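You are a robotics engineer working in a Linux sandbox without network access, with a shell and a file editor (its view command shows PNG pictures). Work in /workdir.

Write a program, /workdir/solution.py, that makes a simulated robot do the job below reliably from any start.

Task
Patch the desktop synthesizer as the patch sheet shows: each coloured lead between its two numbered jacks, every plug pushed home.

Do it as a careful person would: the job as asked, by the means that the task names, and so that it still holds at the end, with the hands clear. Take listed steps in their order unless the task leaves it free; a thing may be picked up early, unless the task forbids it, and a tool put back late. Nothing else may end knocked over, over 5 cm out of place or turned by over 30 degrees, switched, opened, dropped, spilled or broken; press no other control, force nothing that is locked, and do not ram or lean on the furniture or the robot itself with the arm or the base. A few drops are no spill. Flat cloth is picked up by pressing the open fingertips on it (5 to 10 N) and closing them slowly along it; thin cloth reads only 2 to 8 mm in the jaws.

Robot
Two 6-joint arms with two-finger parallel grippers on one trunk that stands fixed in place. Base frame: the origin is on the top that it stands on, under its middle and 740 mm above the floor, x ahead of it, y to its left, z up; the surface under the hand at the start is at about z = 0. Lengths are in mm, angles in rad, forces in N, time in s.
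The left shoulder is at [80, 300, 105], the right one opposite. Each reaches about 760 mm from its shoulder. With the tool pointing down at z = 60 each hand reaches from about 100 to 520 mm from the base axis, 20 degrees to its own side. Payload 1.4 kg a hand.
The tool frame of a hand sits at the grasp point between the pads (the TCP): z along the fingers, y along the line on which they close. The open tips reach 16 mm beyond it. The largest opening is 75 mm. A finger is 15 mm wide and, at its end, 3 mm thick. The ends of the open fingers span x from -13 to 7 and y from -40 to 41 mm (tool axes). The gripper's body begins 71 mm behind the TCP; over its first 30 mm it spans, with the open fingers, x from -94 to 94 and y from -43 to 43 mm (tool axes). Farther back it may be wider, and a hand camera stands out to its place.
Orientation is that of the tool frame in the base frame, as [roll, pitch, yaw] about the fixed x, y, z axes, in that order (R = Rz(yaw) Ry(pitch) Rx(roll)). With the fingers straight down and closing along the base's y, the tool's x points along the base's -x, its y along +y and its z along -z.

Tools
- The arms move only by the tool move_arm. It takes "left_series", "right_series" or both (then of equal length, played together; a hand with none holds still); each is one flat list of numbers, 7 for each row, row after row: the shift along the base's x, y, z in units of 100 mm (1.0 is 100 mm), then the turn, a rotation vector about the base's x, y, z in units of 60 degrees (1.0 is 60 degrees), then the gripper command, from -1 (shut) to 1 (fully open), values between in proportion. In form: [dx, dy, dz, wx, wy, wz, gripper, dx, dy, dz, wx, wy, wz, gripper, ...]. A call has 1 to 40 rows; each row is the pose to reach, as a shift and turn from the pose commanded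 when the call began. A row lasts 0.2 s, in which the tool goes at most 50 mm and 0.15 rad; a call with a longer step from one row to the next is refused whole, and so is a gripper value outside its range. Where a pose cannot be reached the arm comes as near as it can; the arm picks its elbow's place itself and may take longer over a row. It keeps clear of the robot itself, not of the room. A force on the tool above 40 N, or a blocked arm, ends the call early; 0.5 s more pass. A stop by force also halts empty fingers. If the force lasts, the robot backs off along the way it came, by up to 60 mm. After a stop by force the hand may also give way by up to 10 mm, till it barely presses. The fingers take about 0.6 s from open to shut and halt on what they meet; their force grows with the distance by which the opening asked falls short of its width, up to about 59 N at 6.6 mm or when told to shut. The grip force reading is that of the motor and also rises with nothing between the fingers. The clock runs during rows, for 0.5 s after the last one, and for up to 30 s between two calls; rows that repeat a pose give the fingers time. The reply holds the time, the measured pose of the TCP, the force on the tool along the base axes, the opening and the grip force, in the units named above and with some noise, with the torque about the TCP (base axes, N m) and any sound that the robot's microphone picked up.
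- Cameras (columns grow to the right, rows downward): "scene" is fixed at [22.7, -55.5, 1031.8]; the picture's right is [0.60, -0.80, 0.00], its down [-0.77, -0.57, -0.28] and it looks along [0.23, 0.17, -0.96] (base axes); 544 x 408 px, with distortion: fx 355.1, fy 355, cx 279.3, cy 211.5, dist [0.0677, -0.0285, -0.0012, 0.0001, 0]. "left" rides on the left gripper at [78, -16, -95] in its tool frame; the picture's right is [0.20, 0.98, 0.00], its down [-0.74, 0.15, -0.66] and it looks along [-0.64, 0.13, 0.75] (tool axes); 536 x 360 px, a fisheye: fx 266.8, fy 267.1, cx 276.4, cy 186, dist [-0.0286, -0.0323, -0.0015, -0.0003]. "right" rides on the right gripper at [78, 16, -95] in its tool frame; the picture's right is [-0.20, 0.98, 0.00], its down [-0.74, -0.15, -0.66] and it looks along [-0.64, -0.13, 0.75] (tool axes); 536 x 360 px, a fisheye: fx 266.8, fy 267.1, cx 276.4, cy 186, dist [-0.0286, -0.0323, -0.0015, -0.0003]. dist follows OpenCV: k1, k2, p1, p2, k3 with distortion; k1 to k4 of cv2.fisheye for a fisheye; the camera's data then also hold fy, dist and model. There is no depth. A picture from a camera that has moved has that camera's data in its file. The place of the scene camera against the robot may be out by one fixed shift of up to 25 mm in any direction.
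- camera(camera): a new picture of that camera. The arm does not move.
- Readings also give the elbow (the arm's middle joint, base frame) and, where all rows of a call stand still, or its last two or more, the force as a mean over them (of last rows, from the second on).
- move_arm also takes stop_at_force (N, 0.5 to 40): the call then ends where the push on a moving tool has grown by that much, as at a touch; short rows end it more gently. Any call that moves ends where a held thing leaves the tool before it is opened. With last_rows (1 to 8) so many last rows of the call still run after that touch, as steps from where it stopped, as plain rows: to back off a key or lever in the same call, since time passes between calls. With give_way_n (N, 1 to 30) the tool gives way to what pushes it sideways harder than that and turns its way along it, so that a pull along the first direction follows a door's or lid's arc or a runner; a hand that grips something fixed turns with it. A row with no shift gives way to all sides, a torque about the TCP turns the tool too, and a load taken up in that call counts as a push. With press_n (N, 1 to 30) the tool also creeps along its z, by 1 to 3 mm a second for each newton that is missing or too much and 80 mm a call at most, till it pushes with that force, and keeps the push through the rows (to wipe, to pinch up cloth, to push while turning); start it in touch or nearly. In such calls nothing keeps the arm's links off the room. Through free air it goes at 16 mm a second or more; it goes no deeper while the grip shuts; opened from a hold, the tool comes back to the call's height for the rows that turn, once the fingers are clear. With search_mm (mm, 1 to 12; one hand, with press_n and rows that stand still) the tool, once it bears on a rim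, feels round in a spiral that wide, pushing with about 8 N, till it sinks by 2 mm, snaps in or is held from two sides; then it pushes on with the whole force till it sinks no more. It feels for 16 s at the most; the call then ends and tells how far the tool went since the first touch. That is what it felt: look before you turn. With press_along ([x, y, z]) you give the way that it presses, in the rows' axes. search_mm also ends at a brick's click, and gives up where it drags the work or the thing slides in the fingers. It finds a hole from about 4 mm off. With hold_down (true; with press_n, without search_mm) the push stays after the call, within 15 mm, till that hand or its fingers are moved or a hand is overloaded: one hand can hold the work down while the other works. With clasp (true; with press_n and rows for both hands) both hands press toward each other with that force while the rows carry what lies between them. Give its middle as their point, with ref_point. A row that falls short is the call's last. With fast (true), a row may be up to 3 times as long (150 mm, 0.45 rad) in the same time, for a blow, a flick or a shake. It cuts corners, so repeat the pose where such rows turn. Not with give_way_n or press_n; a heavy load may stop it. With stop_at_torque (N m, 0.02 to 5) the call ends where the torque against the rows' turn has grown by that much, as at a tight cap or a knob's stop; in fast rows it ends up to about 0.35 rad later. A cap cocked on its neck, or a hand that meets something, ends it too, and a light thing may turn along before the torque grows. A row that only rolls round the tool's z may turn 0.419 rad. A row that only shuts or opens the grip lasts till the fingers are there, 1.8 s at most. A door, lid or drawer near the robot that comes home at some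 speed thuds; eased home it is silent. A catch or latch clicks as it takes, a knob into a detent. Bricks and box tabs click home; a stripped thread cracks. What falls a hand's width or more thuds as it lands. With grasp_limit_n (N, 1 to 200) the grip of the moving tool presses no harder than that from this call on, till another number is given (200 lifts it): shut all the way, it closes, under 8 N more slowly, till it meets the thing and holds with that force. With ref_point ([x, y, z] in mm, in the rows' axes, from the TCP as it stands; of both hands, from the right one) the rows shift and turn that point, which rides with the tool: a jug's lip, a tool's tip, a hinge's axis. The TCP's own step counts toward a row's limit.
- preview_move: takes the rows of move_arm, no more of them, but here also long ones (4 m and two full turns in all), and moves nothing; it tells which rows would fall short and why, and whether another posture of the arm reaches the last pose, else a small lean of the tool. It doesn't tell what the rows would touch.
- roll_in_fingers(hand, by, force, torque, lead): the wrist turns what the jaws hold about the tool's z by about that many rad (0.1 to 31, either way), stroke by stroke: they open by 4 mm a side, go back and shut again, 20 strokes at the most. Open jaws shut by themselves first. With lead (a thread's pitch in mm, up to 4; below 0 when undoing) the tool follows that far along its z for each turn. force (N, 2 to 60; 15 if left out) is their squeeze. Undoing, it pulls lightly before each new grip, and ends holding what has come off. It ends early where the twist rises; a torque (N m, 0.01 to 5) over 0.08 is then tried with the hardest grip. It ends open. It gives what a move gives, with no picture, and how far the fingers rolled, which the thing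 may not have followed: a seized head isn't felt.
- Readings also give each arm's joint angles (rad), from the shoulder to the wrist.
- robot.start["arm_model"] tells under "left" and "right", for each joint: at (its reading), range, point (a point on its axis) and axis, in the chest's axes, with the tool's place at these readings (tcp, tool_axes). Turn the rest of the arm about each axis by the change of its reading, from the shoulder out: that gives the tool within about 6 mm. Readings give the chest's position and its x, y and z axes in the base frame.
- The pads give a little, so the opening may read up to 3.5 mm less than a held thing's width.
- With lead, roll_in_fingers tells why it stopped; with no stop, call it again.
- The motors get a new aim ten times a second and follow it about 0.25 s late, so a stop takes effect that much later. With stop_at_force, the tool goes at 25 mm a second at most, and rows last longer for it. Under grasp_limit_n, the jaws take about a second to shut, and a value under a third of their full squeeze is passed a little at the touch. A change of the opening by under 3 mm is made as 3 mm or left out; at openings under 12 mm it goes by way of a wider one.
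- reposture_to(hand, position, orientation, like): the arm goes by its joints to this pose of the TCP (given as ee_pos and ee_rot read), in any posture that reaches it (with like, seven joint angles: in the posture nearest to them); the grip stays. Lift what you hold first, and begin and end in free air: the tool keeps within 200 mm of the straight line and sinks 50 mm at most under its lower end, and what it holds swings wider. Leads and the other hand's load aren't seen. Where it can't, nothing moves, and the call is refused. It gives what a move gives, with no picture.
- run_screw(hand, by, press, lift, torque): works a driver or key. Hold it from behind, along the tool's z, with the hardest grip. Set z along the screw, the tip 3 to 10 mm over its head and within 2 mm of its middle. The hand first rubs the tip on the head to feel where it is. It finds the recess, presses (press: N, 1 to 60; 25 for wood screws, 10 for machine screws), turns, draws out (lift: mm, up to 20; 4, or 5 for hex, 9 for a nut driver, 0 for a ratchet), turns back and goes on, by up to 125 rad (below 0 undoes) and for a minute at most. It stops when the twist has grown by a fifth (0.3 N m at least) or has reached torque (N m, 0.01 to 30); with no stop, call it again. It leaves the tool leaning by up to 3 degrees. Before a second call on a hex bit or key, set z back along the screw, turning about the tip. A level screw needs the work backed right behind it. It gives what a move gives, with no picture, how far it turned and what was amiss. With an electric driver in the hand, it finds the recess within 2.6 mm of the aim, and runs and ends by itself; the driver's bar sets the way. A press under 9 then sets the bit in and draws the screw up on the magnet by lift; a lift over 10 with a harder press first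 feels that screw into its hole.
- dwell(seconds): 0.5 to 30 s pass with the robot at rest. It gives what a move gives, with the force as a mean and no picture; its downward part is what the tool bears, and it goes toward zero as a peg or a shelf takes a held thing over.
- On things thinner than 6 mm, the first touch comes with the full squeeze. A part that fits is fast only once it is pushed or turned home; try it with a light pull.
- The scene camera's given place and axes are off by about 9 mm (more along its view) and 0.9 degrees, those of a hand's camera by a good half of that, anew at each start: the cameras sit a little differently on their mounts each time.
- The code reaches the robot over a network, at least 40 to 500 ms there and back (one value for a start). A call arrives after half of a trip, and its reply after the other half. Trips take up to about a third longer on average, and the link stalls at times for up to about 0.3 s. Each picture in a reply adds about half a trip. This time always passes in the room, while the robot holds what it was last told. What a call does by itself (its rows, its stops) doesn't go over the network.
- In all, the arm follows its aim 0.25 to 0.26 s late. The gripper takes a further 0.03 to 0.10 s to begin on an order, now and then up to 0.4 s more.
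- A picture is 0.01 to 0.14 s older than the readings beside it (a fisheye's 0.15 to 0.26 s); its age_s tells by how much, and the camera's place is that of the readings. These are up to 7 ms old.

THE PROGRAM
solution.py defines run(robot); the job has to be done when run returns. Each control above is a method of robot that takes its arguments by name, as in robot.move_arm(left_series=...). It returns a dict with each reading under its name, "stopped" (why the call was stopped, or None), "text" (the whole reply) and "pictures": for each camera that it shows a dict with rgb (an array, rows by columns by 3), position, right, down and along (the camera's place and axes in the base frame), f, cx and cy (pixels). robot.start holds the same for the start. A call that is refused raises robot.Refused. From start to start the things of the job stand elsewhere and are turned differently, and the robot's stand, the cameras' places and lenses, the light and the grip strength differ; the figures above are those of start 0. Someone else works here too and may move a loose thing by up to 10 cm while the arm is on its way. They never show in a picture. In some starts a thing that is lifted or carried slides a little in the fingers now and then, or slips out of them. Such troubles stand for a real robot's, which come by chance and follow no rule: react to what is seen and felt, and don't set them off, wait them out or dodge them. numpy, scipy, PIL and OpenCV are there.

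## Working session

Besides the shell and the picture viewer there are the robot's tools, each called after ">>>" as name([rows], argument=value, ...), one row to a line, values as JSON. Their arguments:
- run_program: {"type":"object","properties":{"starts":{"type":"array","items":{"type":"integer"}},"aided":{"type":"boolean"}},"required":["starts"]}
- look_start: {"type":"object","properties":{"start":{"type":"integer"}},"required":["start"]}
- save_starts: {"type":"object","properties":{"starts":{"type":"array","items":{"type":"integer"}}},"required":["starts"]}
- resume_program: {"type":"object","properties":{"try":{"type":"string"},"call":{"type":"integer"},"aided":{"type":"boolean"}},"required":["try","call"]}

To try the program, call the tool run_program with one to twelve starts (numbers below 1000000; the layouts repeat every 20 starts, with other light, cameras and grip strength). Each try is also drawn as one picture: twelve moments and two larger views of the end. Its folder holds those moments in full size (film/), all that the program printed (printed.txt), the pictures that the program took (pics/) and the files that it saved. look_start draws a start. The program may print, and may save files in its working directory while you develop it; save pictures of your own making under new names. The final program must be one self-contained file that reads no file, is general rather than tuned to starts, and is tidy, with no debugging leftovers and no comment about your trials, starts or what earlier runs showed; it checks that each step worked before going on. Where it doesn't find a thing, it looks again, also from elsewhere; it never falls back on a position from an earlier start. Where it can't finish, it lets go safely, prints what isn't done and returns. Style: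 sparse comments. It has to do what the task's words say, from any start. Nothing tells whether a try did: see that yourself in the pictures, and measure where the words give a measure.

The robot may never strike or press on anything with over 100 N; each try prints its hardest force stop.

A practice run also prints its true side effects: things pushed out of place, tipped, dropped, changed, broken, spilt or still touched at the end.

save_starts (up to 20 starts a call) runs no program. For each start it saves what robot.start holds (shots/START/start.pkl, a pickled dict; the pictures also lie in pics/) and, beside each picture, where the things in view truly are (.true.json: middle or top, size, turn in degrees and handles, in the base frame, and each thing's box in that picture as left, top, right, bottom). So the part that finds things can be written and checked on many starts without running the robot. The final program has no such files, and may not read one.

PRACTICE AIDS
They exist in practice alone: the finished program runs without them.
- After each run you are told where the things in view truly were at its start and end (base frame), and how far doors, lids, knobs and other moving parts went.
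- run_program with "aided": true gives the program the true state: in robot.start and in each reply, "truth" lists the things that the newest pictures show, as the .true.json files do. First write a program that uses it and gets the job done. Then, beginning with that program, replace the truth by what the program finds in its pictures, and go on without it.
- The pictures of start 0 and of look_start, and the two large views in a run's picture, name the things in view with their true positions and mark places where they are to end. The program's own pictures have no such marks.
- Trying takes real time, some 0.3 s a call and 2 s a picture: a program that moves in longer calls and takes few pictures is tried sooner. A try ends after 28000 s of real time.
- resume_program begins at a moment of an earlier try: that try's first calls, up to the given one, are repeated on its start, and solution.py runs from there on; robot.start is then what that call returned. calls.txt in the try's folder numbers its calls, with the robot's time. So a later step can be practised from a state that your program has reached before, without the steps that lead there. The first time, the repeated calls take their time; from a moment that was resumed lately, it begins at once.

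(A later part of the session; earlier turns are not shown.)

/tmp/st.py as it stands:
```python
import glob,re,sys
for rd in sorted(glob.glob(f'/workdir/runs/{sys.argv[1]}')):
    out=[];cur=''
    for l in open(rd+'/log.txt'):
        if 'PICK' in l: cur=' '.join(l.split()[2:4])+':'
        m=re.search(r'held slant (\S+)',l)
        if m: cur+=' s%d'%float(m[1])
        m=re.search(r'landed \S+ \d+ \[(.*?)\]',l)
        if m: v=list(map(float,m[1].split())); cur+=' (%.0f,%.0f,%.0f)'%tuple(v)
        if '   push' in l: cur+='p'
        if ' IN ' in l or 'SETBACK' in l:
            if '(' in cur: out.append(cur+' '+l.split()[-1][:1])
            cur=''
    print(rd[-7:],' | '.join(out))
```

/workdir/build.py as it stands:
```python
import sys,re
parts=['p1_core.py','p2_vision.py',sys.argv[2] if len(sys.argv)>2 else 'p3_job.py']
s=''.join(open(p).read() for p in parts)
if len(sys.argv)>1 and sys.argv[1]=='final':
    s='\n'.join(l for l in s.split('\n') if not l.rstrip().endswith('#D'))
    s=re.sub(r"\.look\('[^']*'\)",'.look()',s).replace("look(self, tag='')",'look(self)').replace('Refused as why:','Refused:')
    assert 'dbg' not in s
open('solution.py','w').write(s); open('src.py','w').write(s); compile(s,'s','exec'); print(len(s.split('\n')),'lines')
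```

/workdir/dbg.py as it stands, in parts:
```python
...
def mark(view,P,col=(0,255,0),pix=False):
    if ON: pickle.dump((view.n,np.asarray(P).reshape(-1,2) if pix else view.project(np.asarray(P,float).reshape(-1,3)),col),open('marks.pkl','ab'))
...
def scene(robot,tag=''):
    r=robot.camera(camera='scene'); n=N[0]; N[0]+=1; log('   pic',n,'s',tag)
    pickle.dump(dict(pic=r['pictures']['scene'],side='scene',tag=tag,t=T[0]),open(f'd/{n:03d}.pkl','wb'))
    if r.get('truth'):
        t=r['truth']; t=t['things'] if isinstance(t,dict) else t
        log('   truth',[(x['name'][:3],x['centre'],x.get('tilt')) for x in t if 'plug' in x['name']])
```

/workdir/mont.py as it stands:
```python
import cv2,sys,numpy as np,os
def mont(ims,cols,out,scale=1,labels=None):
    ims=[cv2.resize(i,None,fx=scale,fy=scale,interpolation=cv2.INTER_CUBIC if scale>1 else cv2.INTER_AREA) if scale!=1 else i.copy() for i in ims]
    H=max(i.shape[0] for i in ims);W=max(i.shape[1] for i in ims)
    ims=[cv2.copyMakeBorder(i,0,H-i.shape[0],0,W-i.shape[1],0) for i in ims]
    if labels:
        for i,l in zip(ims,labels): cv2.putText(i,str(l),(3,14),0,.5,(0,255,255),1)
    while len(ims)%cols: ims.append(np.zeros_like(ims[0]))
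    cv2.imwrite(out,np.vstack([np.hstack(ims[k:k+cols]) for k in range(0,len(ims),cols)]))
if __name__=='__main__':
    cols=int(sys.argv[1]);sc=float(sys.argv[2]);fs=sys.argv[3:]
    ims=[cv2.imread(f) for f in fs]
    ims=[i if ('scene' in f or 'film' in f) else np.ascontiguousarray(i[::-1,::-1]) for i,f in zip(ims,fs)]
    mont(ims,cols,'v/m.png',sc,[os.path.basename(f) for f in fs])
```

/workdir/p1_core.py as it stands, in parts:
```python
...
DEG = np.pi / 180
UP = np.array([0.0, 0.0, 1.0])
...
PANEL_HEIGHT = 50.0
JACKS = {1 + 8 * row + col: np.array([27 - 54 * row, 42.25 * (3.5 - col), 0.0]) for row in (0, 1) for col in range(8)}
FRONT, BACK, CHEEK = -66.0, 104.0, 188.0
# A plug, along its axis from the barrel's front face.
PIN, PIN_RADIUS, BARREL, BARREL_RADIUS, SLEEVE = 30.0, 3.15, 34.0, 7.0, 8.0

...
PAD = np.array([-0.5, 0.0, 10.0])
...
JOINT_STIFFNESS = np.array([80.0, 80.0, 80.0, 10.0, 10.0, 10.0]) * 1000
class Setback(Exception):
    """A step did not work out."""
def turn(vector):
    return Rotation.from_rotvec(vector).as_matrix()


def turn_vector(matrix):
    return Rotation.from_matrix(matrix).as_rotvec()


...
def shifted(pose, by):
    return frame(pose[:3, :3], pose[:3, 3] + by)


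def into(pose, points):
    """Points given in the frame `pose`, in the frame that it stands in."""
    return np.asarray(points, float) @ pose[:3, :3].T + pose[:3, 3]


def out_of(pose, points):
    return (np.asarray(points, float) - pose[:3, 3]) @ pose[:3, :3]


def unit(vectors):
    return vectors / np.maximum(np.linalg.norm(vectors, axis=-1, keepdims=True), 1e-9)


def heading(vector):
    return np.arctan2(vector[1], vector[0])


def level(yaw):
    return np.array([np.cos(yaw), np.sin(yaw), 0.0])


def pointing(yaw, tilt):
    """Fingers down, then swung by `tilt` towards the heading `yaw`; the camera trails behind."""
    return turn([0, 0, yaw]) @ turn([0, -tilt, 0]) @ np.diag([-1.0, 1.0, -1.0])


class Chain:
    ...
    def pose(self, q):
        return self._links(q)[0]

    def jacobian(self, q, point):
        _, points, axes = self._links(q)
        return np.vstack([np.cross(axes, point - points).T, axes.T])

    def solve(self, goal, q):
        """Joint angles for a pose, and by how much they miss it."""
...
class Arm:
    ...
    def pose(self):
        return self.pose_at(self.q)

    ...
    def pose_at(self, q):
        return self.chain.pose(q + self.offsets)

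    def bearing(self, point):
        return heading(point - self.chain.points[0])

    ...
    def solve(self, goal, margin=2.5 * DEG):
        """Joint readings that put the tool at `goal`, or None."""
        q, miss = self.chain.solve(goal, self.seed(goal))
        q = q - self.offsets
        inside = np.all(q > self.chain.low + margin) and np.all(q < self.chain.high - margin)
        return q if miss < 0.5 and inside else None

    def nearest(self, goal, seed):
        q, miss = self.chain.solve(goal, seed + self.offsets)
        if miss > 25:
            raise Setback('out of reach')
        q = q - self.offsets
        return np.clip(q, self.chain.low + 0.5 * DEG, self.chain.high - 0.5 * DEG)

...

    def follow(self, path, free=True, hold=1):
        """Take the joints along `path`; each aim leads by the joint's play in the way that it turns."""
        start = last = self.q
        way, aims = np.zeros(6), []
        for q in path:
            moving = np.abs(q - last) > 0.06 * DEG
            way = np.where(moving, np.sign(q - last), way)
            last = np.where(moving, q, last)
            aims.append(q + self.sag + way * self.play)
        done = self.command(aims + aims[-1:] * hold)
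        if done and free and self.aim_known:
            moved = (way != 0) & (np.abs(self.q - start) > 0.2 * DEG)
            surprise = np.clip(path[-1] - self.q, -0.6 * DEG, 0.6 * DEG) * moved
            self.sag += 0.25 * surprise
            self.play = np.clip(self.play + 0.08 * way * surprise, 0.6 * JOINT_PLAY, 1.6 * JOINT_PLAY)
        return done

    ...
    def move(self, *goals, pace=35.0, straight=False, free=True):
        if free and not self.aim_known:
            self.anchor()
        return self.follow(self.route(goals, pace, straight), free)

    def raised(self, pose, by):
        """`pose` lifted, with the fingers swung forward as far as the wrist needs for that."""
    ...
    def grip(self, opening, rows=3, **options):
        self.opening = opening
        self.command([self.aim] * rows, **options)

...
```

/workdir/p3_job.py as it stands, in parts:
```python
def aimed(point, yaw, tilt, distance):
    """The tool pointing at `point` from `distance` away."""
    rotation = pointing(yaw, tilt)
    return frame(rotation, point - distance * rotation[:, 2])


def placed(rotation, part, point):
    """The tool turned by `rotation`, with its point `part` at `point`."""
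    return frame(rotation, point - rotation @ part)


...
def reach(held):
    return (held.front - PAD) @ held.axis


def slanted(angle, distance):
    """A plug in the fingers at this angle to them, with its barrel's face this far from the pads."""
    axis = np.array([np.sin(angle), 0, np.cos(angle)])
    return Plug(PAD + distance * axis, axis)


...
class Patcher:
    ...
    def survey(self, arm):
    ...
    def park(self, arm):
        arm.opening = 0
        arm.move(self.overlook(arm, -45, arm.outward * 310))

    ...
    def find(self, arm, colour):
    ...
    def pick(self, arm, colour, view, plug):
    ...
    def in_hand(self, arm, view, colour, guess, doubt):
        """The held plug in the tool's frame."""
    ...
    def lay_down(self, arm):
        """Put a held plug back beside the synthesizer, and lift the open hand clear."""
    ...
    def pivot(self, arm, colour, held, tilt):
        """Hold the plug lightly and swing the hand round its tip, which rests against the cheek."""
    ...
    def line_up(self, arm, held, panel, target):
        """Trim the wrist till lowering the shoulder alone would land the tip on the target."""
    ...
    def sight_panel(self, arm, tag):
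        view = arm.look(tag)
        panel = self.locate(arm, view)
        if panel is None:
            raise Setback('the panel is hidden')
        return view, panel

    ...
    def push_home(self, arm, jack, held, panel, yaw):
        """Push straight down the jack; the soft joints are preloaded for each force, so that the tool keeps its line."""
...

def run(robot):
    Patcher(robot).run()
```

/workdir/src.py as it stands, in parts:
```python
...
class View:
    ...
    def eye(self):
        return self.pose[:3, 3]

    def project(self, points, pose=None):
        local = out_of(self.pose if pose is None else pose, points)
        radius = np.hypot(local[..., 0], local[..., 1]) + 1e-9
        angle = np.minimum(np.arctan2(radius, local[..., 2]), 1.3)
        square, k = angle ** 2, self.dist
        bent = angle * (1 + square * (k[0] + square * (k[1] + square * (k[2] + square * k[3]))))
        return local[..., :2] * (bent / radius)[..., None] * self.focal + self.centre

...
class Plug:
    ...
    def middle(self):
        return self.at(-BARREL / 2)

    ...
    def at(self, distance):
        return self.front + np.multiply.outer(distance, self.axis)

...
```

```bash
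cd /workdir; python sc.py 014_start0 3 0.5 blue orange green | tail -1; python /tmp/st.py '014*'; grep -h "first" runs/014*/log.txt
```

```text
_start0 blue 12: s59 s9 s8 (-0,0,-9)pppp T | orange 7: s58 s7 s13 (0,-1,-10)pppp T | green 10: s57 s13 s13 (0,-0,3) (-1,1,-8)ppppp T | green 5: s54 s13 s8 (0,1,-2) (-0,-0,-3) (-3,-1,-2) (-4,-0,-0) s10 (-1,-0,-3) (-3,-0,0) (-3,-0,0) (-3,-0,-0) h | green 5: s58 s13 s13 (1,1,5) (1,0,-3) (1,0,2) (-3,0,0) s7 (-0,2,-2) (0,-0,-6) (-3,-0,2) (-2,-0,-2) h | purple 15: s58 s12 s12 (-2,1,-1) (-0,-1,-9)ppp T | purple 3: s54 s22 s22 (-2,-0,-6) (-8,-1,-0) (-8,-1,-0) (-9,-1,-0) s20 (8,-0,2) (11,4,0) (12,8,-0) (9,3,-0) h | yellow 9: s63 s9 s12 (-1,0,-7) (-6,-0,0) (-6,-0,0) (-6,-0,-0) s13 (-0,-1,3) (-1,1,-8)ppppp T | yellow 11: s62 s8 s10 (-2,0,-6) (-3,-1,9) (3,-0,0) (-0,0,-8)ppppppp T | white 8: s62 s21 s21 (1,0,6) (0,-2,-9)pppppppp F | white 16: s65 s27 s16 (1,0,5) (0,-1,-7) (-3,-1,6) (-1,-2,-6) s16 (2,-0,7) (0,-2,-7)pppppppp F | red 1: s63 s13 s14 (-2,-0,-6) (-7,-1,-0) (-7,-1,0) (-7,-1,0) s14 (1,-1,3) (0,0,-9)pppp T | red 2: s62 s6 s7 (-1,1,-8)ppp T
start10 orange 7: s62 s4 s4 (-1,-1,-8)ppp T | green 10: s61 s11 s12 (0,1,-10)ppp T | green 5: s69 s25 s25 (1,-0,3) (0,0,-9)pppppp T | purple 15: s56 s12 s13 (1,0,3) (-1,-1,-8)pppp T | purple 3: s60 s7 s7 (-2,-0,-6) (-6,-1,0) (-6,-1,0) (-6,-1,0) s11 (0,-0,9) (0,0,-10)pppp T
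start13 blue 12: s61 s4 s4 (-0,0,-10)ppp T | orange 7: s59 s13 s13 (-0,-1,-9)ppp T | green 10: s67 s8 s7 (-1,1,-8)pppp T | purple 15: s60 s10 s10 (-1,1,3) (-1,-1,-9)ppppppp T | yellow 9: s65 s14 s12 (1,0,3) (-1,1,-8)pppp T | red 1: s57 s10 s10 (-0,0,4) (-0,1,-7) (-5,0,0) (-5,0,0) s11 (1,2,7) (-0,2,-8)pppp T | red 2: s57 s7 s12 (-2,1,-5) (-6,0,0) (-6,0,0) (-6,0,0) s13 (1,-0,6) (-0,1,-8)pppp T | white 8: s61 s10 s14 (0,-1,4) (-2,-1,-10)pppppp T
_start3 blue 13: s59 s11 s13 (-0,0,-9)ppp T | orange 7: s60 s14 s9 (-1,-1,-7) (-6,-1,-0) (-6,-1,0) (-6,-1,0) s8 (-2,-1,-6) (-6,-0,-0) (-5,-0,0) (-5,-0,0) h | orange 7: s60 s3 s3 (1,-1,-11)ppppp T | green 10: s57 s10 s10 (-1,1,-10)ppp T | purple 15: s60 s9 s9 (-1,-1,-8)ppppppp T | yellow 9: s59 s13 s13 (3,1,2) (-0,1,-8)pppppp T | white 8: s65 s9 s5 (1,-0,-9)pppppppp F | red 1: s58 s11 s11 (-4,0,1) (-3,2,-0) (-0,1,-9)pppp T | red 2: s60 s12 s11 (1,1,-10)pppppp T
_start5 blue 12: s55 s7 s8 (-2,1,-2) (-0,0,-9)ppp T | orange 7: s73 s13 s7 (-2,0,-1) (-0,-1,-9)ppp T | green 10: s66 s14 s14 (-3,1,-7) (-8,1,0) (-8,1,0) (-8,1,0) s14 (0,-1,3) (-1,1,-9)pppp T | purple 15: s71 s0 s3 (-2,-0,-5) (-1,-1,-9)ppp T
_start8 blue 12: s56 s5 s10 (-0,0,-9)pppp T | white 16: s56 s19 s12 (1,0,3) (-1,-2,-9)ppppppp T | orange 7: s58 s20 s9 (-1,-1,-8)ppp T | green 10: s56 s12 s13 (-1,1,-8)ppp T | purple 15: s57 s8 s12 (0,-1,-10)pppp T | yellow 9: s62 s11 s10 (-2,1,-6) (-6,1,0) (-6,1,0) (-6,1,0) s10 (-0,-1,3) (-1,1,-7)ppppp T | red 1: s59 s12 s12 (-2,0,-6) (-6,0,-0) (-6,-0,-0) (-6,-0,0) s16 (1,0,5) (-2,1,-9)pppppp T | red 2: s61 s10 s11 (1,0,5) (0,1,-9)ppp T
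[0.0] first 1
[0.0] first 1
[0.0] first -1
[0.0] first -1
[0.0] first -1
[0.0] first -1
```

View /workdir/v/m.png

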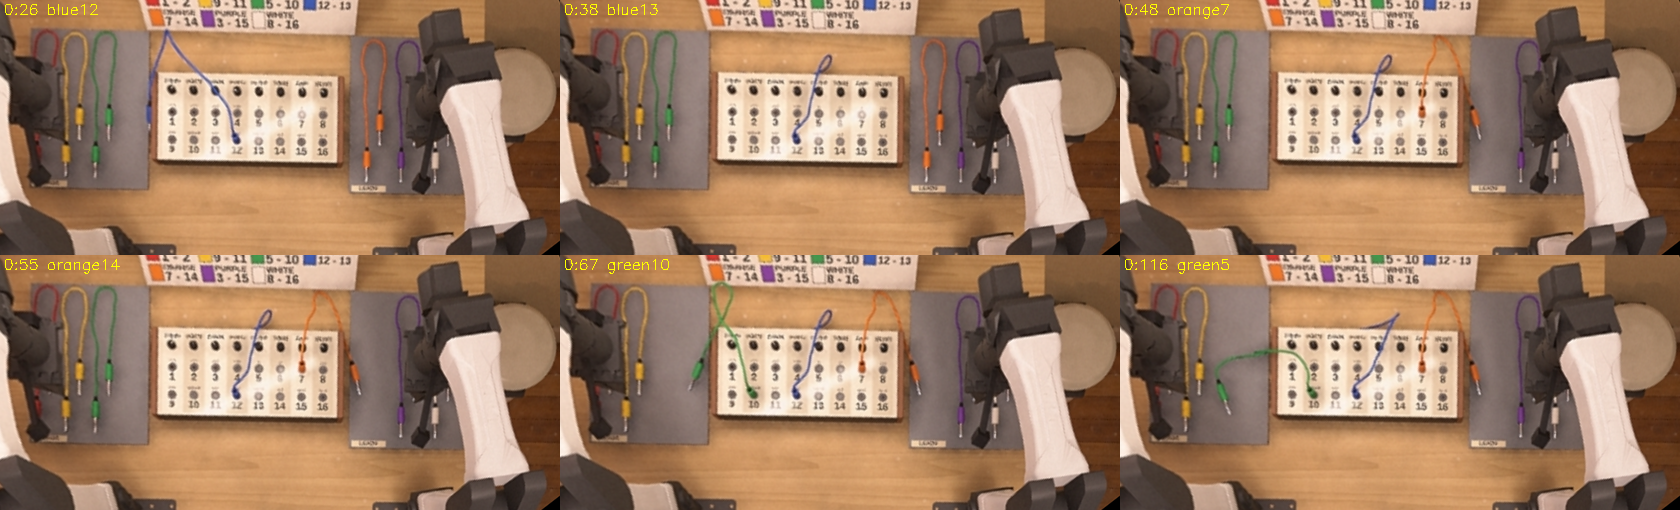

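View /workdir/start0/pics/000_scene.png

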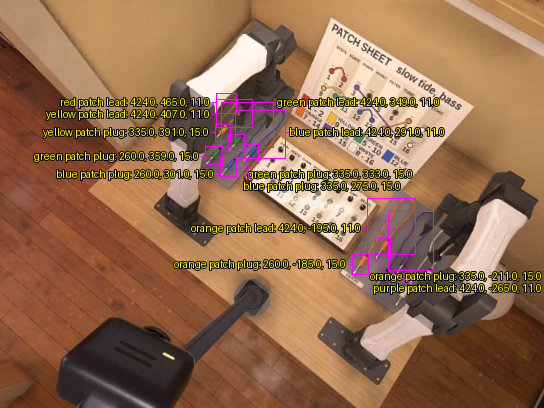

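```bash
cd /workdir; grep -h -A3 "PICK" runs/014_start13/log.txt | grep -E "PICK" | head -40; grep -h "near" runs/014_start13/log.txt | grep -v pic | head -30
```

```text
[95.0] PICK blue 12 [-50.2 249.1 -35.9] -1
[152.5] PICK blue 13 [ 88.7 175.2 -35.9] 172
[157.2] PICK blue 13 [ 94.6 177.  -35.9] 171
[164.1] PICK orange 7 [  19.6 -289.6  -35.9] 0
[221.7] PICK orange 14 [  63.3 -117.2    5.9] 75
[234.7] PICK orange 14 [  51.2 -112.2    5.9] 5
[265.0] PICK green 10 [ 27.1 280.9 -35.9] 0
[323.5] PICK green 5 [-67.9 283.9 -35.3] -50
[341.1] PICK green 5 [-69.1 284.3 -35.3] -43
[360.8] PICK purple 15 [  22.1 -361.   -36.1] -1
[430.3] PICK purple 3 [  33.8 -126.5    6.6] 33
[440.9] PICK purple 3 [ -39.  -253.   -35.4] 53
[461.2] PICK yellow 9 [ 28.3 339.7 -35.3] 1
[525.6] PICK yellow 11 [ 72.8 197.1 -35.1] 157
[530.4] PICK yellow 11 [ 70.5 198.6 -35.1] 157
[537.3] PICK red 1 [ 23.5 399.  -35.1] 0
[655.8] PICK red 2 [-35.7 382.9 -35.5] -55
[773.7] PICK white 8 [  24.9 -429.2  -35.4] 2
[851.0] PICK white 16 [  75.4 -128.4    7.1] 169
[869.9] PICK white 16 [  -9.  -291.7  -34.9] 51
[98.1]    near [229.5 349.9  10.4] [-1.  0. -0.] 2.21 cross [228.1 349.2  19.9] 0.09
[167.7]    near [ 284.7 -196.    10.2] [-1.  0.  0.] 2.88 cross [ 283.9 -195.3   18. ] 1.31
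[226.8]    near [334.1 -25.5  62.3] [-0.2 -1.   0. ] 1.43 cross [336.5 -21.1  52.6] 2.90
[239.1]    near [320.4 -10.   58.4] [-1.   0.1  0. ] 1.97 cross [324.8 -10.   49.8] 1.25
[268.3]    near [304.7 382.2  10.6] [-1.   0.   0.1] 2.20 cross [302.2 381.2  23.4] 0.47
[327.5]    near [213.6 382.9  14.5] [-0.7  0.7 -0.1] 1.99 cross [214.1 382.7  11.1] 0.30
[345.2]    near [212.4 384.   14.3] [-0.8  0.7 -0.1] 1.94 cross [213.1 383.9  10. ] 1.07
[364.0]    near [ 284.7 -265.1    9.4] [-1.  0.  0.] 2.34 cross [ 283.8 -264.4   18.5] 0.59
[434.0]    near [307.5 -28.3  57.4] [-0.8 -0.6  0. ] 1.66 cross [310.7 -26.8  51.1] 2.85
[445.0]    near [ 224.4 -159.5   14.1] [-0.5 -0.8 -0.1] 2.19 cross [ 222.8 -160.    28.1] 1.27
[464.7]    near [304.7 440.1  11.1] [-1.  0.  0.] 2.61 cross [302.3 439.2  23.4] 2.47
[540.6]    near [303.4 499.3  11.4] [-1.  0. -0.] 2.42 cross [302.3 499.1  15.3] 2.44
[659.9]    near [246.  480.7  12.5] [-0.6  0.8 -0. ] 2.14 cross [245.7 480.9  14.6] 1.49
[778.6]    near [ 283.8 -334.5   11.3] [-1.  -0.  -0.1] 3.02 cross [ 283.2 -333.9   19.7] 4.08
[859.3]    near [339.1 -36.9  56.8] [ 1.  -0.2  0.1] 1.38 cross [339.5 -37.3  60.3] 0.85
[874.6]    near [ 255.2 -196.4   12.7] [-0.6 -0.8 -0.1] 2.59 cross [ 254.7 -196.6   17. ] 1.18
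```

```bash
cd /workdir; python - <<'E'
import re
L=[l for l in open('runs/014_start13/log.txt') if ' pic ' in l or 'PICK' in l or ' IN ' in l or 'SETBACK' in l]
print(' '.join((l.split()[2]+l.split()[-1][:2]) if ' pic ' in l else '\n'+' '.join(l.split()[1:5])+':' for l in L))
E
```

```text
0fi 1ca 2ca 3ca 4ca 5ca 6ca 7sh 8fi 9fi 10fi 11ca 12ca 13ca 14ca 15ca 16ca 17ma 18ma 19se 
PICK blue 12 [-50.2: 20ne 21he 22ch 23st 24sh 25ho 26la 27le 
IN blue 12 True: 28bl 29se 
PICK blue 13 [: 
SETBACK blue 13 the: 30se 31se 
PICK blue 13 [: 
SETBACK blue 13 the: 32se 33bl 34se 
PICK orange 7 [: 35ne 36he 37ch 38st 39sh 40ho 41la 42le 
IN orange 7 True: 43or 44se 
PICK orange 14 [: 45ne 
SETBACK orange 14 the: 46se 47se 
PICK orange 14 [: 48ne 
SETBACK orange 14 the: 49se 50or 51se 
PICK green 10 [: 52ne 53he 54ch 55st 56sh 57ho 58la 59le 
IN green 10 True: 60gr 61se 
PICK green 5 [-67.9: 62ne 
SETBACK green 5 the: 63se 64se 
PICK green 5 [-69.1: 65ne 
SETBACK green 5 the: 66se 67gr 68se 
PICK purple 15 [: 69ne 70he 71ch 72st 73sh 74ho 75la 76ho 77la 78le 
IN purple 15 True: 79pu 80se 
PICK purple 3 [: 81ne 
SETBACK purple 3 the: 82se 83se 
PICK purple 3 [: 84ne 
SETBACK purple 3 the: 85se 86pu 87se 
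PICK yellow 9 [: 88ne 89he 90ch 91st 92sh 93ho 94la 95ho 96la 97le 
IN yellow 9 True: 98ye 99se 
PICK yellow 11 [: 
SETBACK yellow 11 the: 100se 101se 
PICK yellow 11 [: 
SETBACK yellow 11 the: 102se 103ye 104se 
PICK red 1 [: 105ne 106he 107ch 108st 109sh 110ho 111la 112ho 113la 114ho 115la 116ho 117la 118sh 119ho 120la 121ho 122la 123le 
IN red 1 True: 124re 125se 
PICK red 2 [-35.7: 126ne 127he 128ch 129st 130sh 131ho 132la 133ho 134la 135ho 136la 137ho 138la 139sh 140ho 141la 142ho 143la 144le 
IN red 2 True: 145re 146se 
PICK white 8 [: 147ne 148he 149ch 150st 151sh 152ho 153la 154ho 155la 156le 
IN white 8 True: 157wh 158se 
PICK white 16 [: 159ne 
SETBACK white 16 the: 160se 161se 
PICK white 16 [: 162ne 
SETBACK white 16 the: 163se 164wh
```

```bash
cd /workdir; python sh.py 014_start13 3 1 nomark 19 20 44 61 62 80 99 125 158
```

```text
(no output)
```

View /workdir/v/m.png

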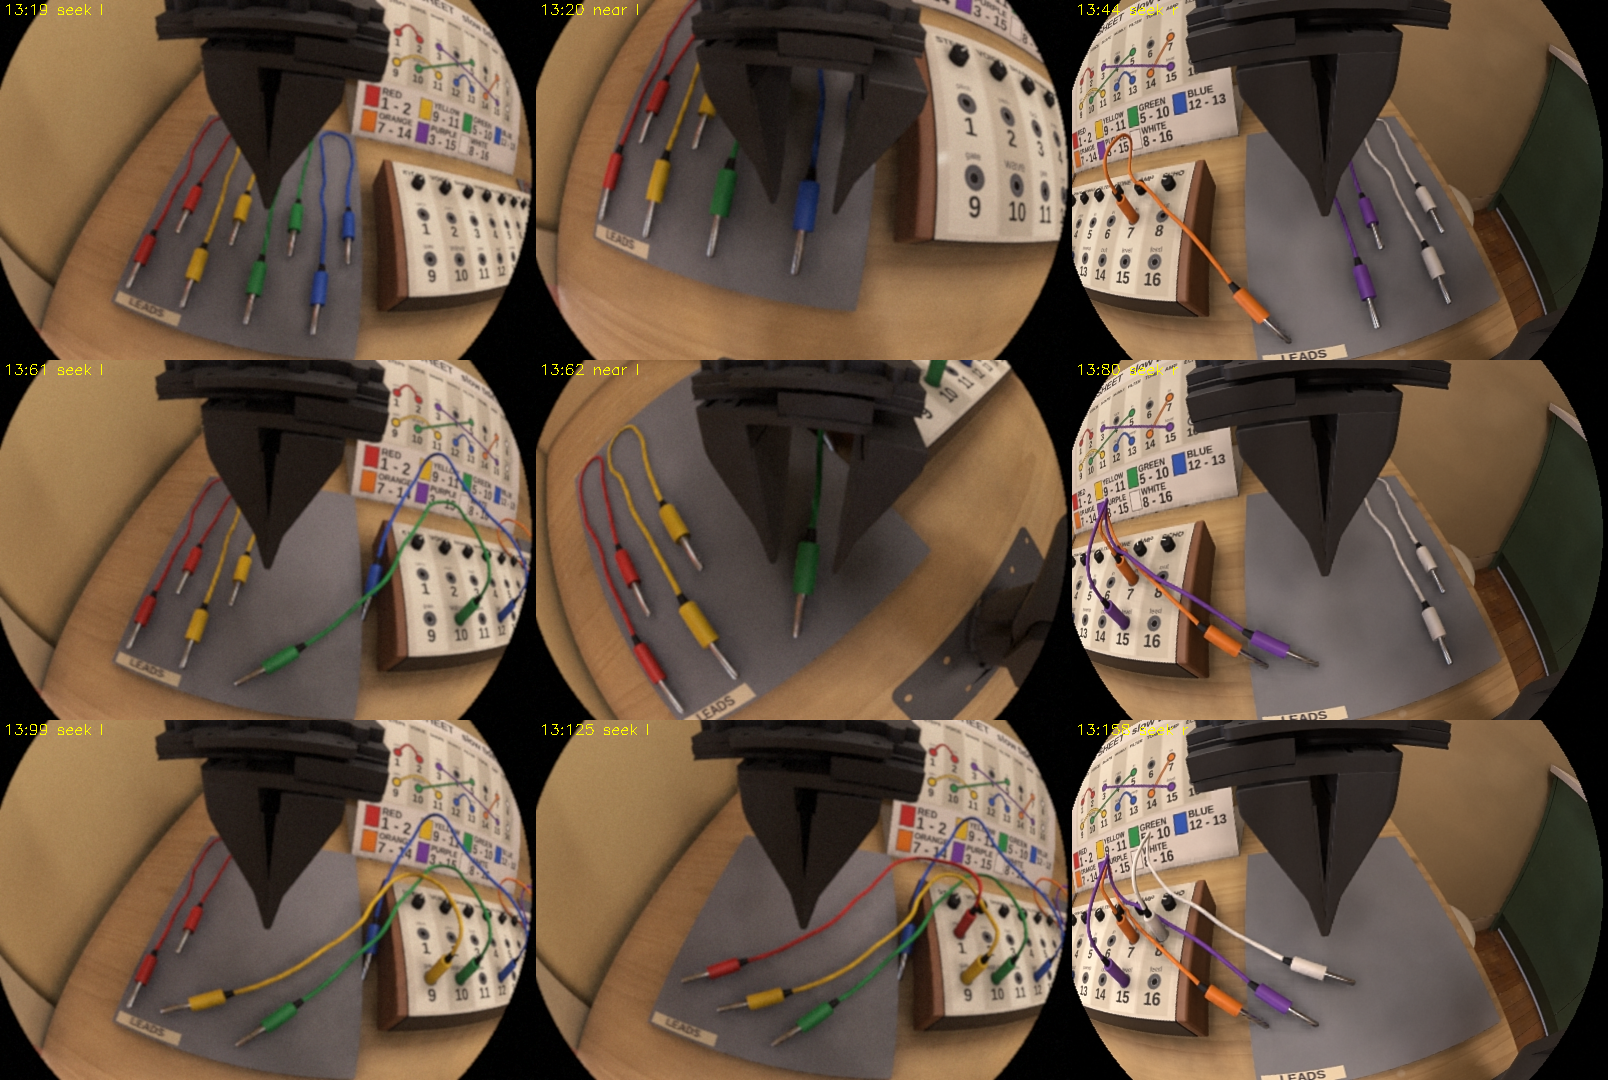

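```bash
cd /workdir; python sc.py 014_start5 4 0.4 0:16; grep -E "PICK| IN |SETBACK" runs/014_start5/log.txt | head -30
```

```text
[80.0] PICK blue 12 [ 22.9 224.5 -35.4] -2
[104.1] SETBACK blue 12 the plug slipped
[111.3] PICK blue 12 [ -6.7 227.8 -35.4] 30
[162.3] IN blue 12 True
[166.8] PICK blue 13 [-52.6 183.  -36.2] -33
[170.1] SETBACK blue 13 the plug is no longer there
[175.8] PICK blue 13 [-40.1 187.4 -36.2] -56
[179.5] SETBACK blue 13 the plug is no longer there
[187.2] PICK orange 7 [  25.1 -263.6  -35. ] 0
[238.7] IN orange 7 True
[242.5] PICK orange 14 [  65.2 -116.4    6.4] 74
[246.9] SETBACK orange 14 the plug is no longer there
[253.3] PICK orange 14 [  58.1 -114.3    6.4] 42
[257.1] SETBACK orange 14 the plug is no longer there
[264.1] PICK green 10 [ 24.4 278.  -36.2] 1
[348.4] IN green 10 True
[352.3] PICK green 5 [-67.9 280.  -34.9] -44
[360.8] SETBACK green 5 the grasp missed
[367.1] PICK green 5 [-66.8 281.  -34.9] -41
[375.4] SETBACK green 5 the grasp missed
[383.1] PICK purple 15 [  25.5 -336.8  -35.6] 0
[432.9] IN purple 15 True
[436.7] PICK purple 3 [ -48.  -244.6  -35.5] 57
[445.8] SETBACK purple 3 the grasp missed
[452.5] PICK purple 3 [ -49.2 -246.   -35.5] 60
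[483.6] SETBACK purple 3 the panel is hidden
[495.6] PICK yellow 9 [ 26.8 338.2 -34.9] -1
[543.1] SETBACK yellow 9 the plug would not stand up
[554.5] PICK yellow 9 [-45.6 260.3 -34.9] -6
[602.0] SETBACK yellow 9 the plug would not stand up
```

View /workdir/v/m.png

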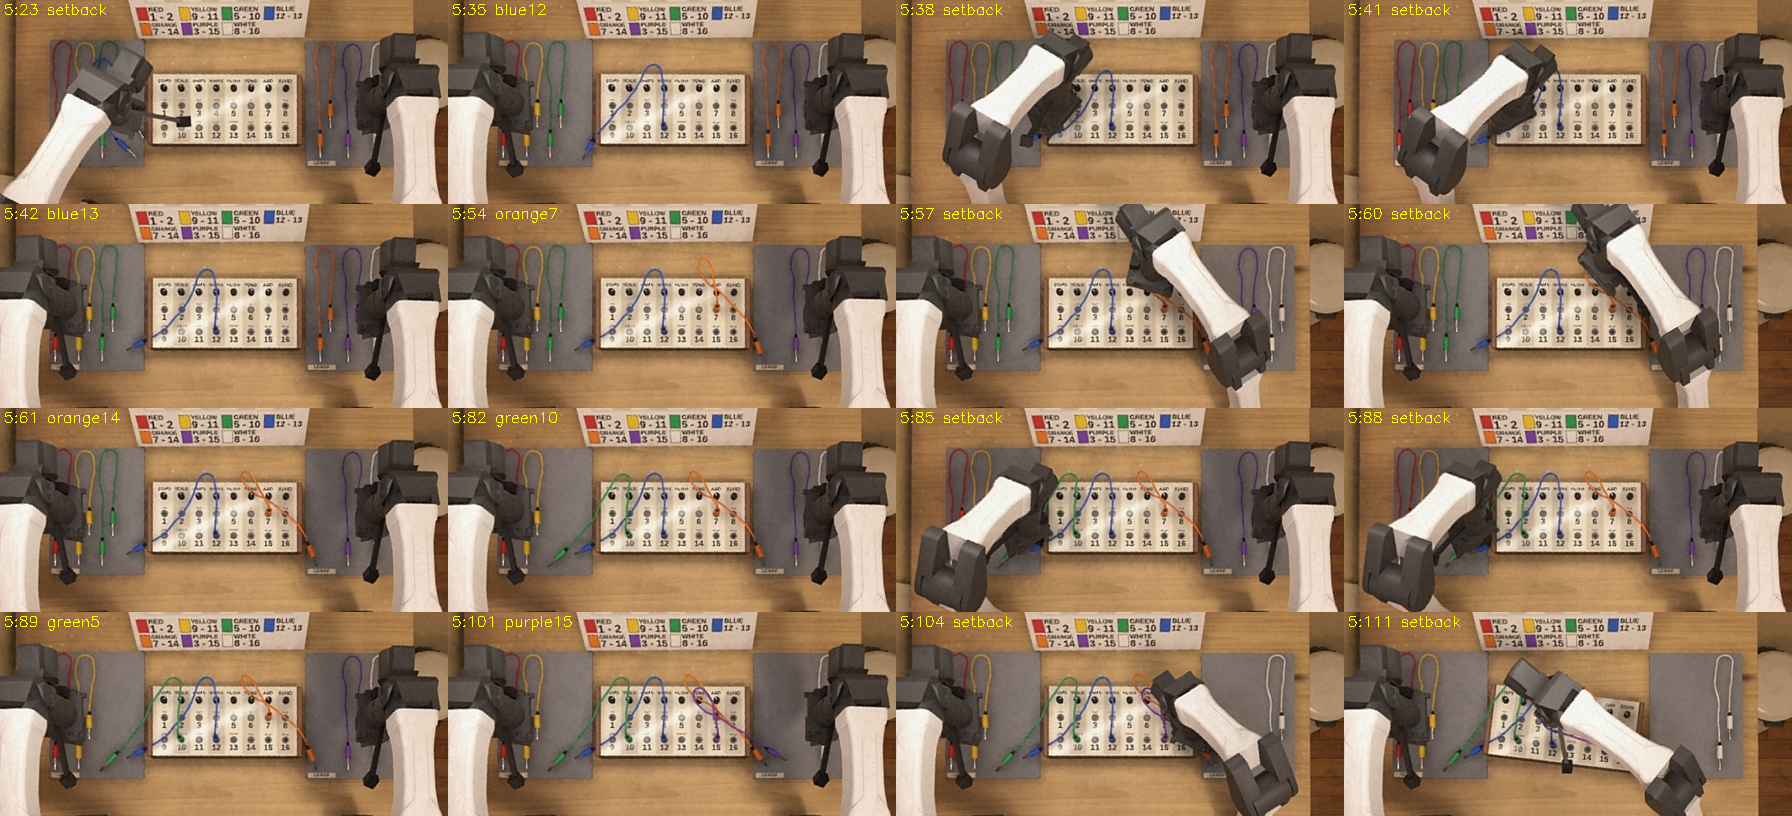

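```bash
cd /workdir; awk '/PICK purple 3/{c++} c==2' runs/014_start5/log.txt | grep -v -E "track|plug purple" | head -48 | cut -c1-170; python sh.py 014_start5 3 1 nomark 106:111
```

```text
[452.5] PICK purple 3 [ -49.2 -246.   -35.5] 60
[456.3]    mv r [ 276.8 -234.7   61.8] lag [-0.  -0.1  0.9 -0.9  0.7 -1. ] F [-0.3  0.1  2.1] w 30.00
[456.3]    pic 106 r near
[456.3]    near [ 272.3 -241.6   11.2] [-0.4 -0.9 -0.2] 2.08 cross [ 270.1 -242.5   26.7] 0.37
[458.0]    mv r [ 276.8 -235.5   47.3] lag [-0.  -0.3  2.2 -2.2  0.3 -0.7] F [5.4 2.2 5.9] w 29.90
[460.0]    mv r [ 276.1 -236.3   45.1] lag [-0.3  2.4  4.2 -6.3 -0.4  0. ] F [ 4.7  2.9 20.9] w 29.80
[460.0]    down 4 [ 2.   0.3 20.8]
[460.8]    mv r [ 271.4 -238.9   46.5] lag [-0.2  2.3  4.  -7.5 -0.1  0.4] F [-1.  -0.6  1. ] w 12.80 stops so far: 1, the hardest at 40 N stopped in row 1 (right hand): 
[462.4]    mv r [ 274.7 -238.9   81.6] lag [-0.  -1.  -0.4  1.2 -0.  -0.3] F [-0.6  0.2 -2. ] w 12.70 stops so far: 1, the hardest at 40 N
[462.4]    pic 107 r held
[462.4]    held slant 42.79 side 0.45 reach 18.34 pad [-1.9  0.2 11.3] tip [31.   0.6 46.7] score 1.73
[462.4] pivot -30 15.00 20.00
[463.4]    mv r [ 274.6 -238.4   81.6] lag [-0.1  0.   0.   0.   0.  -0.1] F [0.4 0.1 0. ] w 12.70 stops so far: 1, the hardest at 40 N
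[468.8]    mv r [ 297.6 -210.3  114.7] lag [-0.4 -0.7  0.5 -0.2  0.5  0.2] F [1.3 1.9 0.5] w 12.70 stops so far: 1, the hardest at 40 N
[468.8]    pic 108 r cheek
[470.6]    mv r [ 295.8 -210.    81.7] lag [-0.   0.3  0.5 -0.5  0.2  0.4] F [ 0.1 -0.5  1.4] w 12.70 stops so far: 1, the hardest at 40 N
[471.6]    mv r [ 295.1 -209.8   80.2] lag [-0.1  0.2  0.3 -0.4  0.2  0.3] F [ 1.5 -0.7  0.1] w 13.50 stops so far: 1, the hardest at 40 N
[473.9]    mv r [ 290.2 -179.2   87.1] lag [ 0.5  0.3 -0.7 -0.1 -0.7  0.5] F [-2.2 -3.8 -2.4] w 13.50 stops so far: 1, the hardest at 40 N
[475.1]    mv r [ 289.3 -176.1   87.4] lag [ 0.4  0.1 -0.8 -0.3 -1.1  0.4] F [ 0.4 -2.2 -1.6] w 13.50 stops so far: 1, the hardest at 40 N
[476.3]    mv r [ 289.4 -175.8   88.6] lag [ 0.2 -0.1 -0.8 -0.7 -1.5  0.2] F [-2.1 -2.6 -1.8] w 13.50 stops so far: 1, the hardest at 40 N
[477.2]    mv r [ 289.4 -175.8   88.6] lag [ 0.2 -0.1 -0.8 -0.7 -1.5  0.2] F [-1.5 -1.8 -2.6] w 12.70 stops so far: 1, the hardest at 40 N
[479.0]    mv r [ 288.8 -187.3  131. ] lag [-0.5 -0.6 -0.8  0.3  0.2 -0.4] F [-1.9 -0.2 -4.1] w 12.70 stops so far: 1, the hardest at 40 N
[479.0]    pic 109 r stood
[479.0]    held slant 23.25 side -0.77 reach 18.24 pad [-1.4  0.6 10.4] tip [17.7 -0.  54.7] score 2.02
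[483.6]    mv r [331.5  16.8 111.8] lag [ 0.8 -1.5 -0.1 -4.6 -2.1  1.9] F [3.1 0.3 0.1] w 12.70 stops so far: 1, the hardest at 40 N
[483.6]    pic 110 r show
[483.6] SETBACK purple 3 the panel is hidden
[483.6]    pic 111 s setback
[483.6]    truth [('red', [261.0, 427.0, 15.0], 90), ('red', [336.0, 401.0, 15.0], 90), ('yel', [261.0, 369.0, 15.0], 90), ('yel', [336.0, 343.0, 15.0], 90), ('gre', [248
[485.5]    mv r [323.9  -8.7 137.3] lag [ 0.4 -0.3 -2.5 -4.1 -1.7  1.3] F [-4.6 -8.3 -8.1] w 12.70 stops so far: 1, the hardest at 40 N
[488.9]    mv r [ 298.2 -243.4   61.6] lag [-1.1  2.5  1.9  1.   4.3 -1.5] F [1.2 5.6 9.5] w 12.70 stops so far: 1, the hardest at 40 N
[490.3]    mv r [ 292.4 -256.    52.4] lag [-0.4  0.5  0.8  0.7  1.7 -0.8] F [0.6 1.5 1.5] w 29.70 stops so far: 1, the hardest at 40 N
[492.3]    mv r [ 291.9 -256.7  148.5] lag [ 0.2 -0.6 -0.6  0.2  0.4  0.3] F [ 0.  -0.3 -1.3] w 29.60 stops so far: 1, the hardest at 40 N
[494.1]    mv r [ 271.9 -305.7  149.5] lag [-0.6 -0.6  0.5 -0.4 -0.6  0.1] F [2.4 0.2 1.1] w 0.00 stops so far: 1, the hardest at 40 N
[494.1]    pic 112 s purple3
[494.1]    truth [('red', [261.0, 427.0, 15.0], 90), ('red', [336.0, 401.0, 15.0], 90), ('yel', [261.0, 369.0, 15.0], 90), ('yel', [336.0, 343.0, 15.0], 90), ('gre', [248
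[495.6]    mv l [249.3 301.6 147.7] lag [ 0.   0.3 -0.5  0.1 -0.2  0.3] F [-2.2  0.4 -2.9] w 0.00 stops so far: 1, the hardest at 40 N
[495.6]    pic 113 l seek
[495.6]    plug yellow [-48.1 365.1 -34.9] -4 1.00 2.68
[495.6]    plug yellow [ 26.8 338.2 -34.9] -1 0.90 2.61
[495.6]    plug yellow [ 33.  336.5 -34.9] -14 0.34 2.17
[495.6]    plug yellow [ 21.  337.1 -34.9] -178 0.31 2.48
[495.6] PICK yellow 9 [ 26.8 338.2 -34.9] -1
[498.4]    mv l [334.1 340.9  61.7] lag [-0.5  0.6 -0.5  0.3  0.1 -0.3] F [-5.2 -1.4 -1. ] w 30.00 stops so far: 1, the hardest at 40 N
[498.4]    pic 114 l near
[498.4]    near [326.1 342.7   9.7] [-1.   0.  -0.1] 2.89 cross [324.6 341.8  19.1] 2.83
[500.1]    mv l [329.3 342.6  40.3] lag [-0.4  0.7  0.3 -0.6 -0.6  0.4] F [-0.4 -1.   2. ] w 30.00 stops so far: 1, the hardest at 40 N
[501.9]    mv l [329.8 342.   25.1] lag [-0.2  0.8  1.  -1.8 -0.7  0.2] F [2.  0.3 5.7] w 30.00 stops so far: 1, the hardest at 40 N
```

View /workdir/v/m.png

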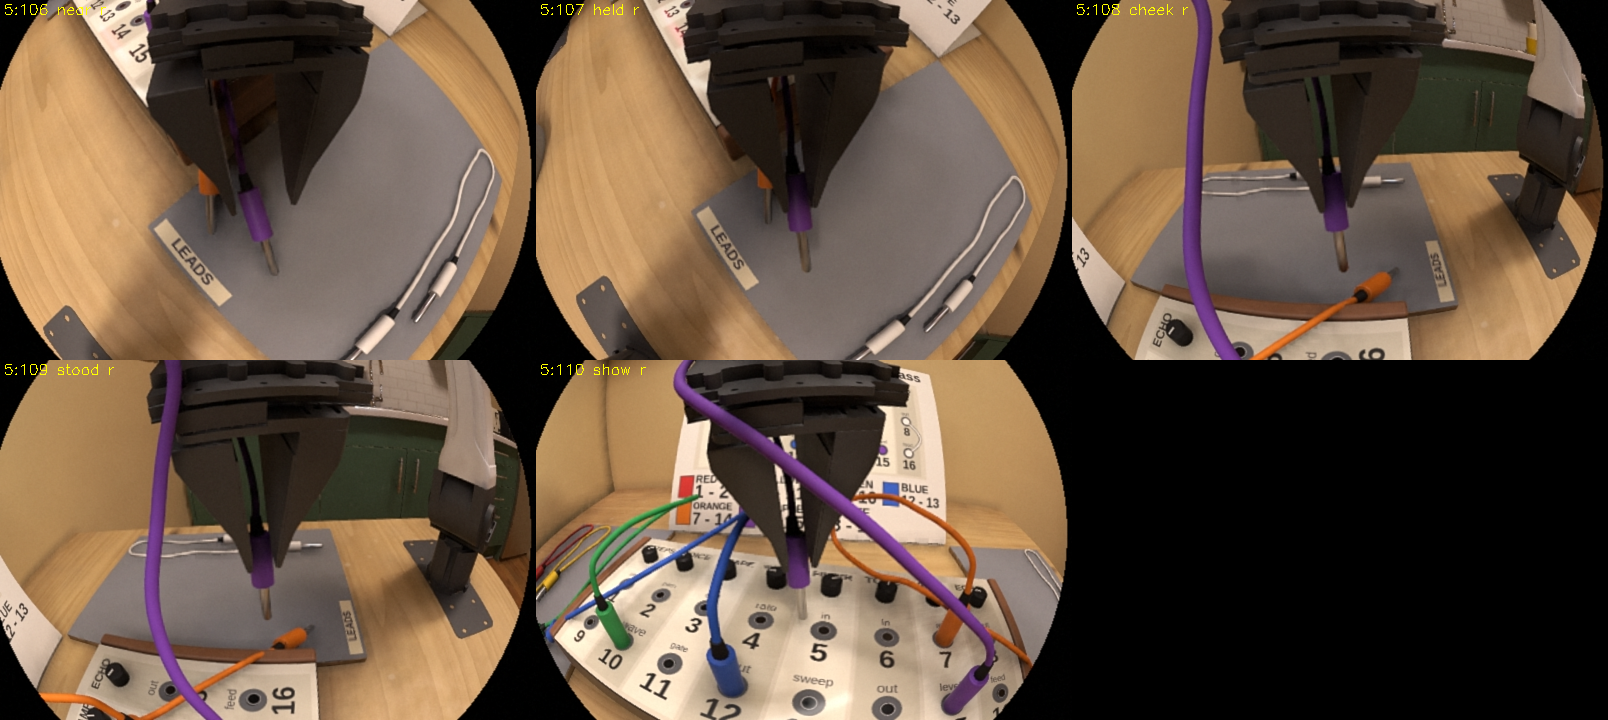

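```bash
cd /workdir
cp p3_job.py old_p3_014.py
python - <<'E'
s=open('p1_core.py').read()
s=s.replace("42.25 * (3.5 - col)","42.0 * (3.5 - col)").replace("30.0, 3.15, 34.0, 7.0, 8.0","30.0, 3.15, 32.0, 7.0, 9.0")
s=s.replace('''    def follow(self, path, free=True, hold=1):
        """Take the joints along `path`; each aim leads by the joint's play in the way that it turns."""
        start = last = self.q
        way, aims = np.zeros(6), []
        for q in path:
''','''    def follow(self, path, free=True, hold=1, loads=None):
        """Take the joints along `path`; each aim leads by the joint's play in the way that it turns.

        `loads` gives for each step a point and the force that the soft joints are wound up to exert there.
        """
        start = last = self.q
        way, aims = np.zeros(6), []
        for index, q in enumerate(path):
''').replace('''            aims.append(q + self.sag + way * self.play)
''','''            aims.append(q + self.sag + way * self.play)
            if loads is not None:
                point, force = loads[index]
                aims[-1] += force @ self.chain.jacobian(q + self.offsets, point)[:3] / JOINT_STIFFNESS
''')
open('p1_core.py','w').write(s)
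j=open('p3_job.py').read().replace("def run(robot):\n    Patcher(robot).run()","")
j+='''
class X(Patcher):
    def landing(self, arm, q, held, panel):
        drop = 0.0
        for _ in range(3):
            there = q + drop * np.eye(6)[1]
            tip = into(arm.pose_at(there), held.at(PIN - PIN_RADIUS))
            way = arm.chain.jacobian(there + arm.offsets, tip)[:3, 1] @ panel[:3, :3]
            drop -= (out_of(panel, tip)[2] - PIN_RADIUS) / way[2]
        return drop, out_of(panel, into(arm.pose_at(q + drop * np.eye(6)[1]), held.at(PIN - PIN_RADIUS))), -way[2]

    def plug_in(self, arm, colour, jack, held):
        tilt, squeeze, press = self.params
        hole = into(arm.panel, JACKS[jack])
        ball = lambda: held.at(PIN - PIN_RADIUS)
        for share in (0.3, 0.55, 0.8, 1.0, 0.0):
            yaw = share * arm.bearing(hole)
            poses = [placed(pointing(yaw, tilt), PAD, hole + v) for v in (35 * level(yaw) + 55 * UP, 15 * UP, 50 * UP)]
            if all(arm.solve(pose, 5 * DEG) is not None for pose in poses):
                break
        else:
            raise Setback('the jack is out of reach')

        def over(panel, offset):
            return placed(pointing(yaw, tilt), ball(), into(panel, JACKS[jack] + offset))

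        def off(panel):
            return out_of(panel, into(arm.pose, ball())) - JACKS[jack]

        arm.move(arm.raised(arm.pose, 60), arm.raised(over(arm.panel, 20 * UP), 70), over(arm.panel, 20 * UP + 12 * level(yaw)))
        view, panel = self.sight_panel(arm, 'show')
        held = self.in_hand(arm, view, colour, held, 4)
        arm.move(over(panel, 15 * UP), over(panel, 10 * UP), straight=True, pace=12)
        for attempt in range(2):
            view, panel = self.sight_panel(arm, 'hover')
            self.line_up(arm, held, panel, JACKS[jack] + 2 * level(yaw))
            drop, _, lever = self.landing(arm, arm.q, held, panel)
            shoulder = np.eye(6)[1] / lever
            arm.follow(list(arm.q + np.outer(np.linspace(0.3, 1, 4) * (drop * lever + 7), shoulder)), free=False)
            dbg.log('touch', off(panel), arm.force)
            axis = arm.pose[:3, :3] @ held.axis
            tip = into(arm.pose, ball())
            q = arm.nearest(shifted(arm.pose, 3 * axis), arm.q)
            arm.follow([q] * 3, free=False, loads=[(tip, press * axis * part) for part in (0.4, 0.7, 1)])
            view, panel = self.sight_panel(arm, 'land')
            hole = into(panel, JACKS[jack])
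            pix = view.project(into(arm.pose, ball())) - view.project(hole)
            dbg.log('landed', colour, jack, off(panel), arm.force, 'px', pix); dbg.mark(view, [hole, into(arm.pose, ball())], (255, 0, 0))
            if np.linalg.norm(pix) < 6:
                break
            arm.move(shifted(arm.pose, 4 * UP), over(panel, 15 * UP), over(panel, 10 * UP), straight=True, pace=12, free=False)
        else:
            raise Setback('no socket')
        start = arm.pose
        arm_vector = into(start, PAD) - hole
        length, way = np.linalg.norm(arm_vector), unit(arm_vector)
        dbg.log('arc', float(length), way, float(np.degrees(np.arccos(way[2]))))
        arm.grip(0, rows=2, grasp_limit_n=squeeze)
        goal = pointing(yaw, tilt)
        for parts in (np.linspace(0.1, 0.5, 5), np.linspace(0.6, 1, 5)):
            path, loads, q = [], [], arm.q
            for part in parts:
                direction = unit((1 - part) * way + part * panel[:3, 2])
                rotation = turn(part * turn_vector(goal @ start[:3, :3].T)) @ start[:3, :3]
                q = arm.nearest(placed(rotation, PAD, hole + (length - 6 * part ** 2) * direction), q)
                path.append(q)
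                loads.append((hole + length * direction, -press * direction - 0.25 * squeeze * level(yaw) * min(1, 4 * (1 - part))))
            arm.follow(path, free=False, loads=loads)
            view, panel = self.sight_panel(arm, 'arc')
            dbg.log('arc pad', out_of(panel, into(arm.pose, PAD)) - JACKS[jack], arm.force)
        arm.grip(0, rows=2, grasp_limit_n=200)
        held = slanted(tilt, reach(held))
        return self.push_home(arm, jack, held, panel, yaw)

    def connect(self, arm, colour, jack):
        view, plugs = self.find(arm, colour)
        plugs = [p for p in plugs if p.axis[0] < -0.9][:2]
        plug = max(plugs, key=lambda plug: plug.middle[0])
        dbg.log('PICK', colour, jack, out_of(arm.panel, plug.middle), int(np.degrees(heading(-plug.axis))))
        held = self.pick(arm, colour, view, plug)
        snapped = self.plug_in(arm, colour, jack, held)
        self.seated[jack] = colour
        dbg.say('IN', colour, jack, snapped)

    def run(self):
        k = int(self.robot.start['left_ee_pos'][0] * 10) + int(self.robot.start['right_ee_pos'][0] * 10)
        sets = [(20 * DEG, 3, 3), (20 * DEG, 6, 4), (28 * DEG, 3, 4), (20 * DEG, 10, 6)]
        for arm in self.arms:
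            arm.move(aimed(np.array([275, arm.outward * 320, 20]), 0, 10 * DEG, 150))
        self.patch = {}
        for arm in self.arms:
            self.survey(arm)
            self.park(arm)
        for n, (side, colour, jack) in enumerate([(0, 'blue', 12), (1, 'orange', 7), (0, 'green', 10), (1, 'purple', 15)]):
            arm, self.params = self.arms[side], sets[(n + k) % 4]
            dbg.log('PARAMS', self.params)
            try:
                self.connect(arm, colour, jack)
            except Setback as why:
                dbg.say('SETBACK', colour, jack, why)
                self.lay_down(arm)
            arm.grip(0)
            self.park(arm)
            dbg.scene(self.robot, f'{colour}{jack}')


def run(robot):
    X(robot).run()
'''
open('x2.py','w').write(j)
E
python build.py dev x2.py
```

```text
1188 lines
```

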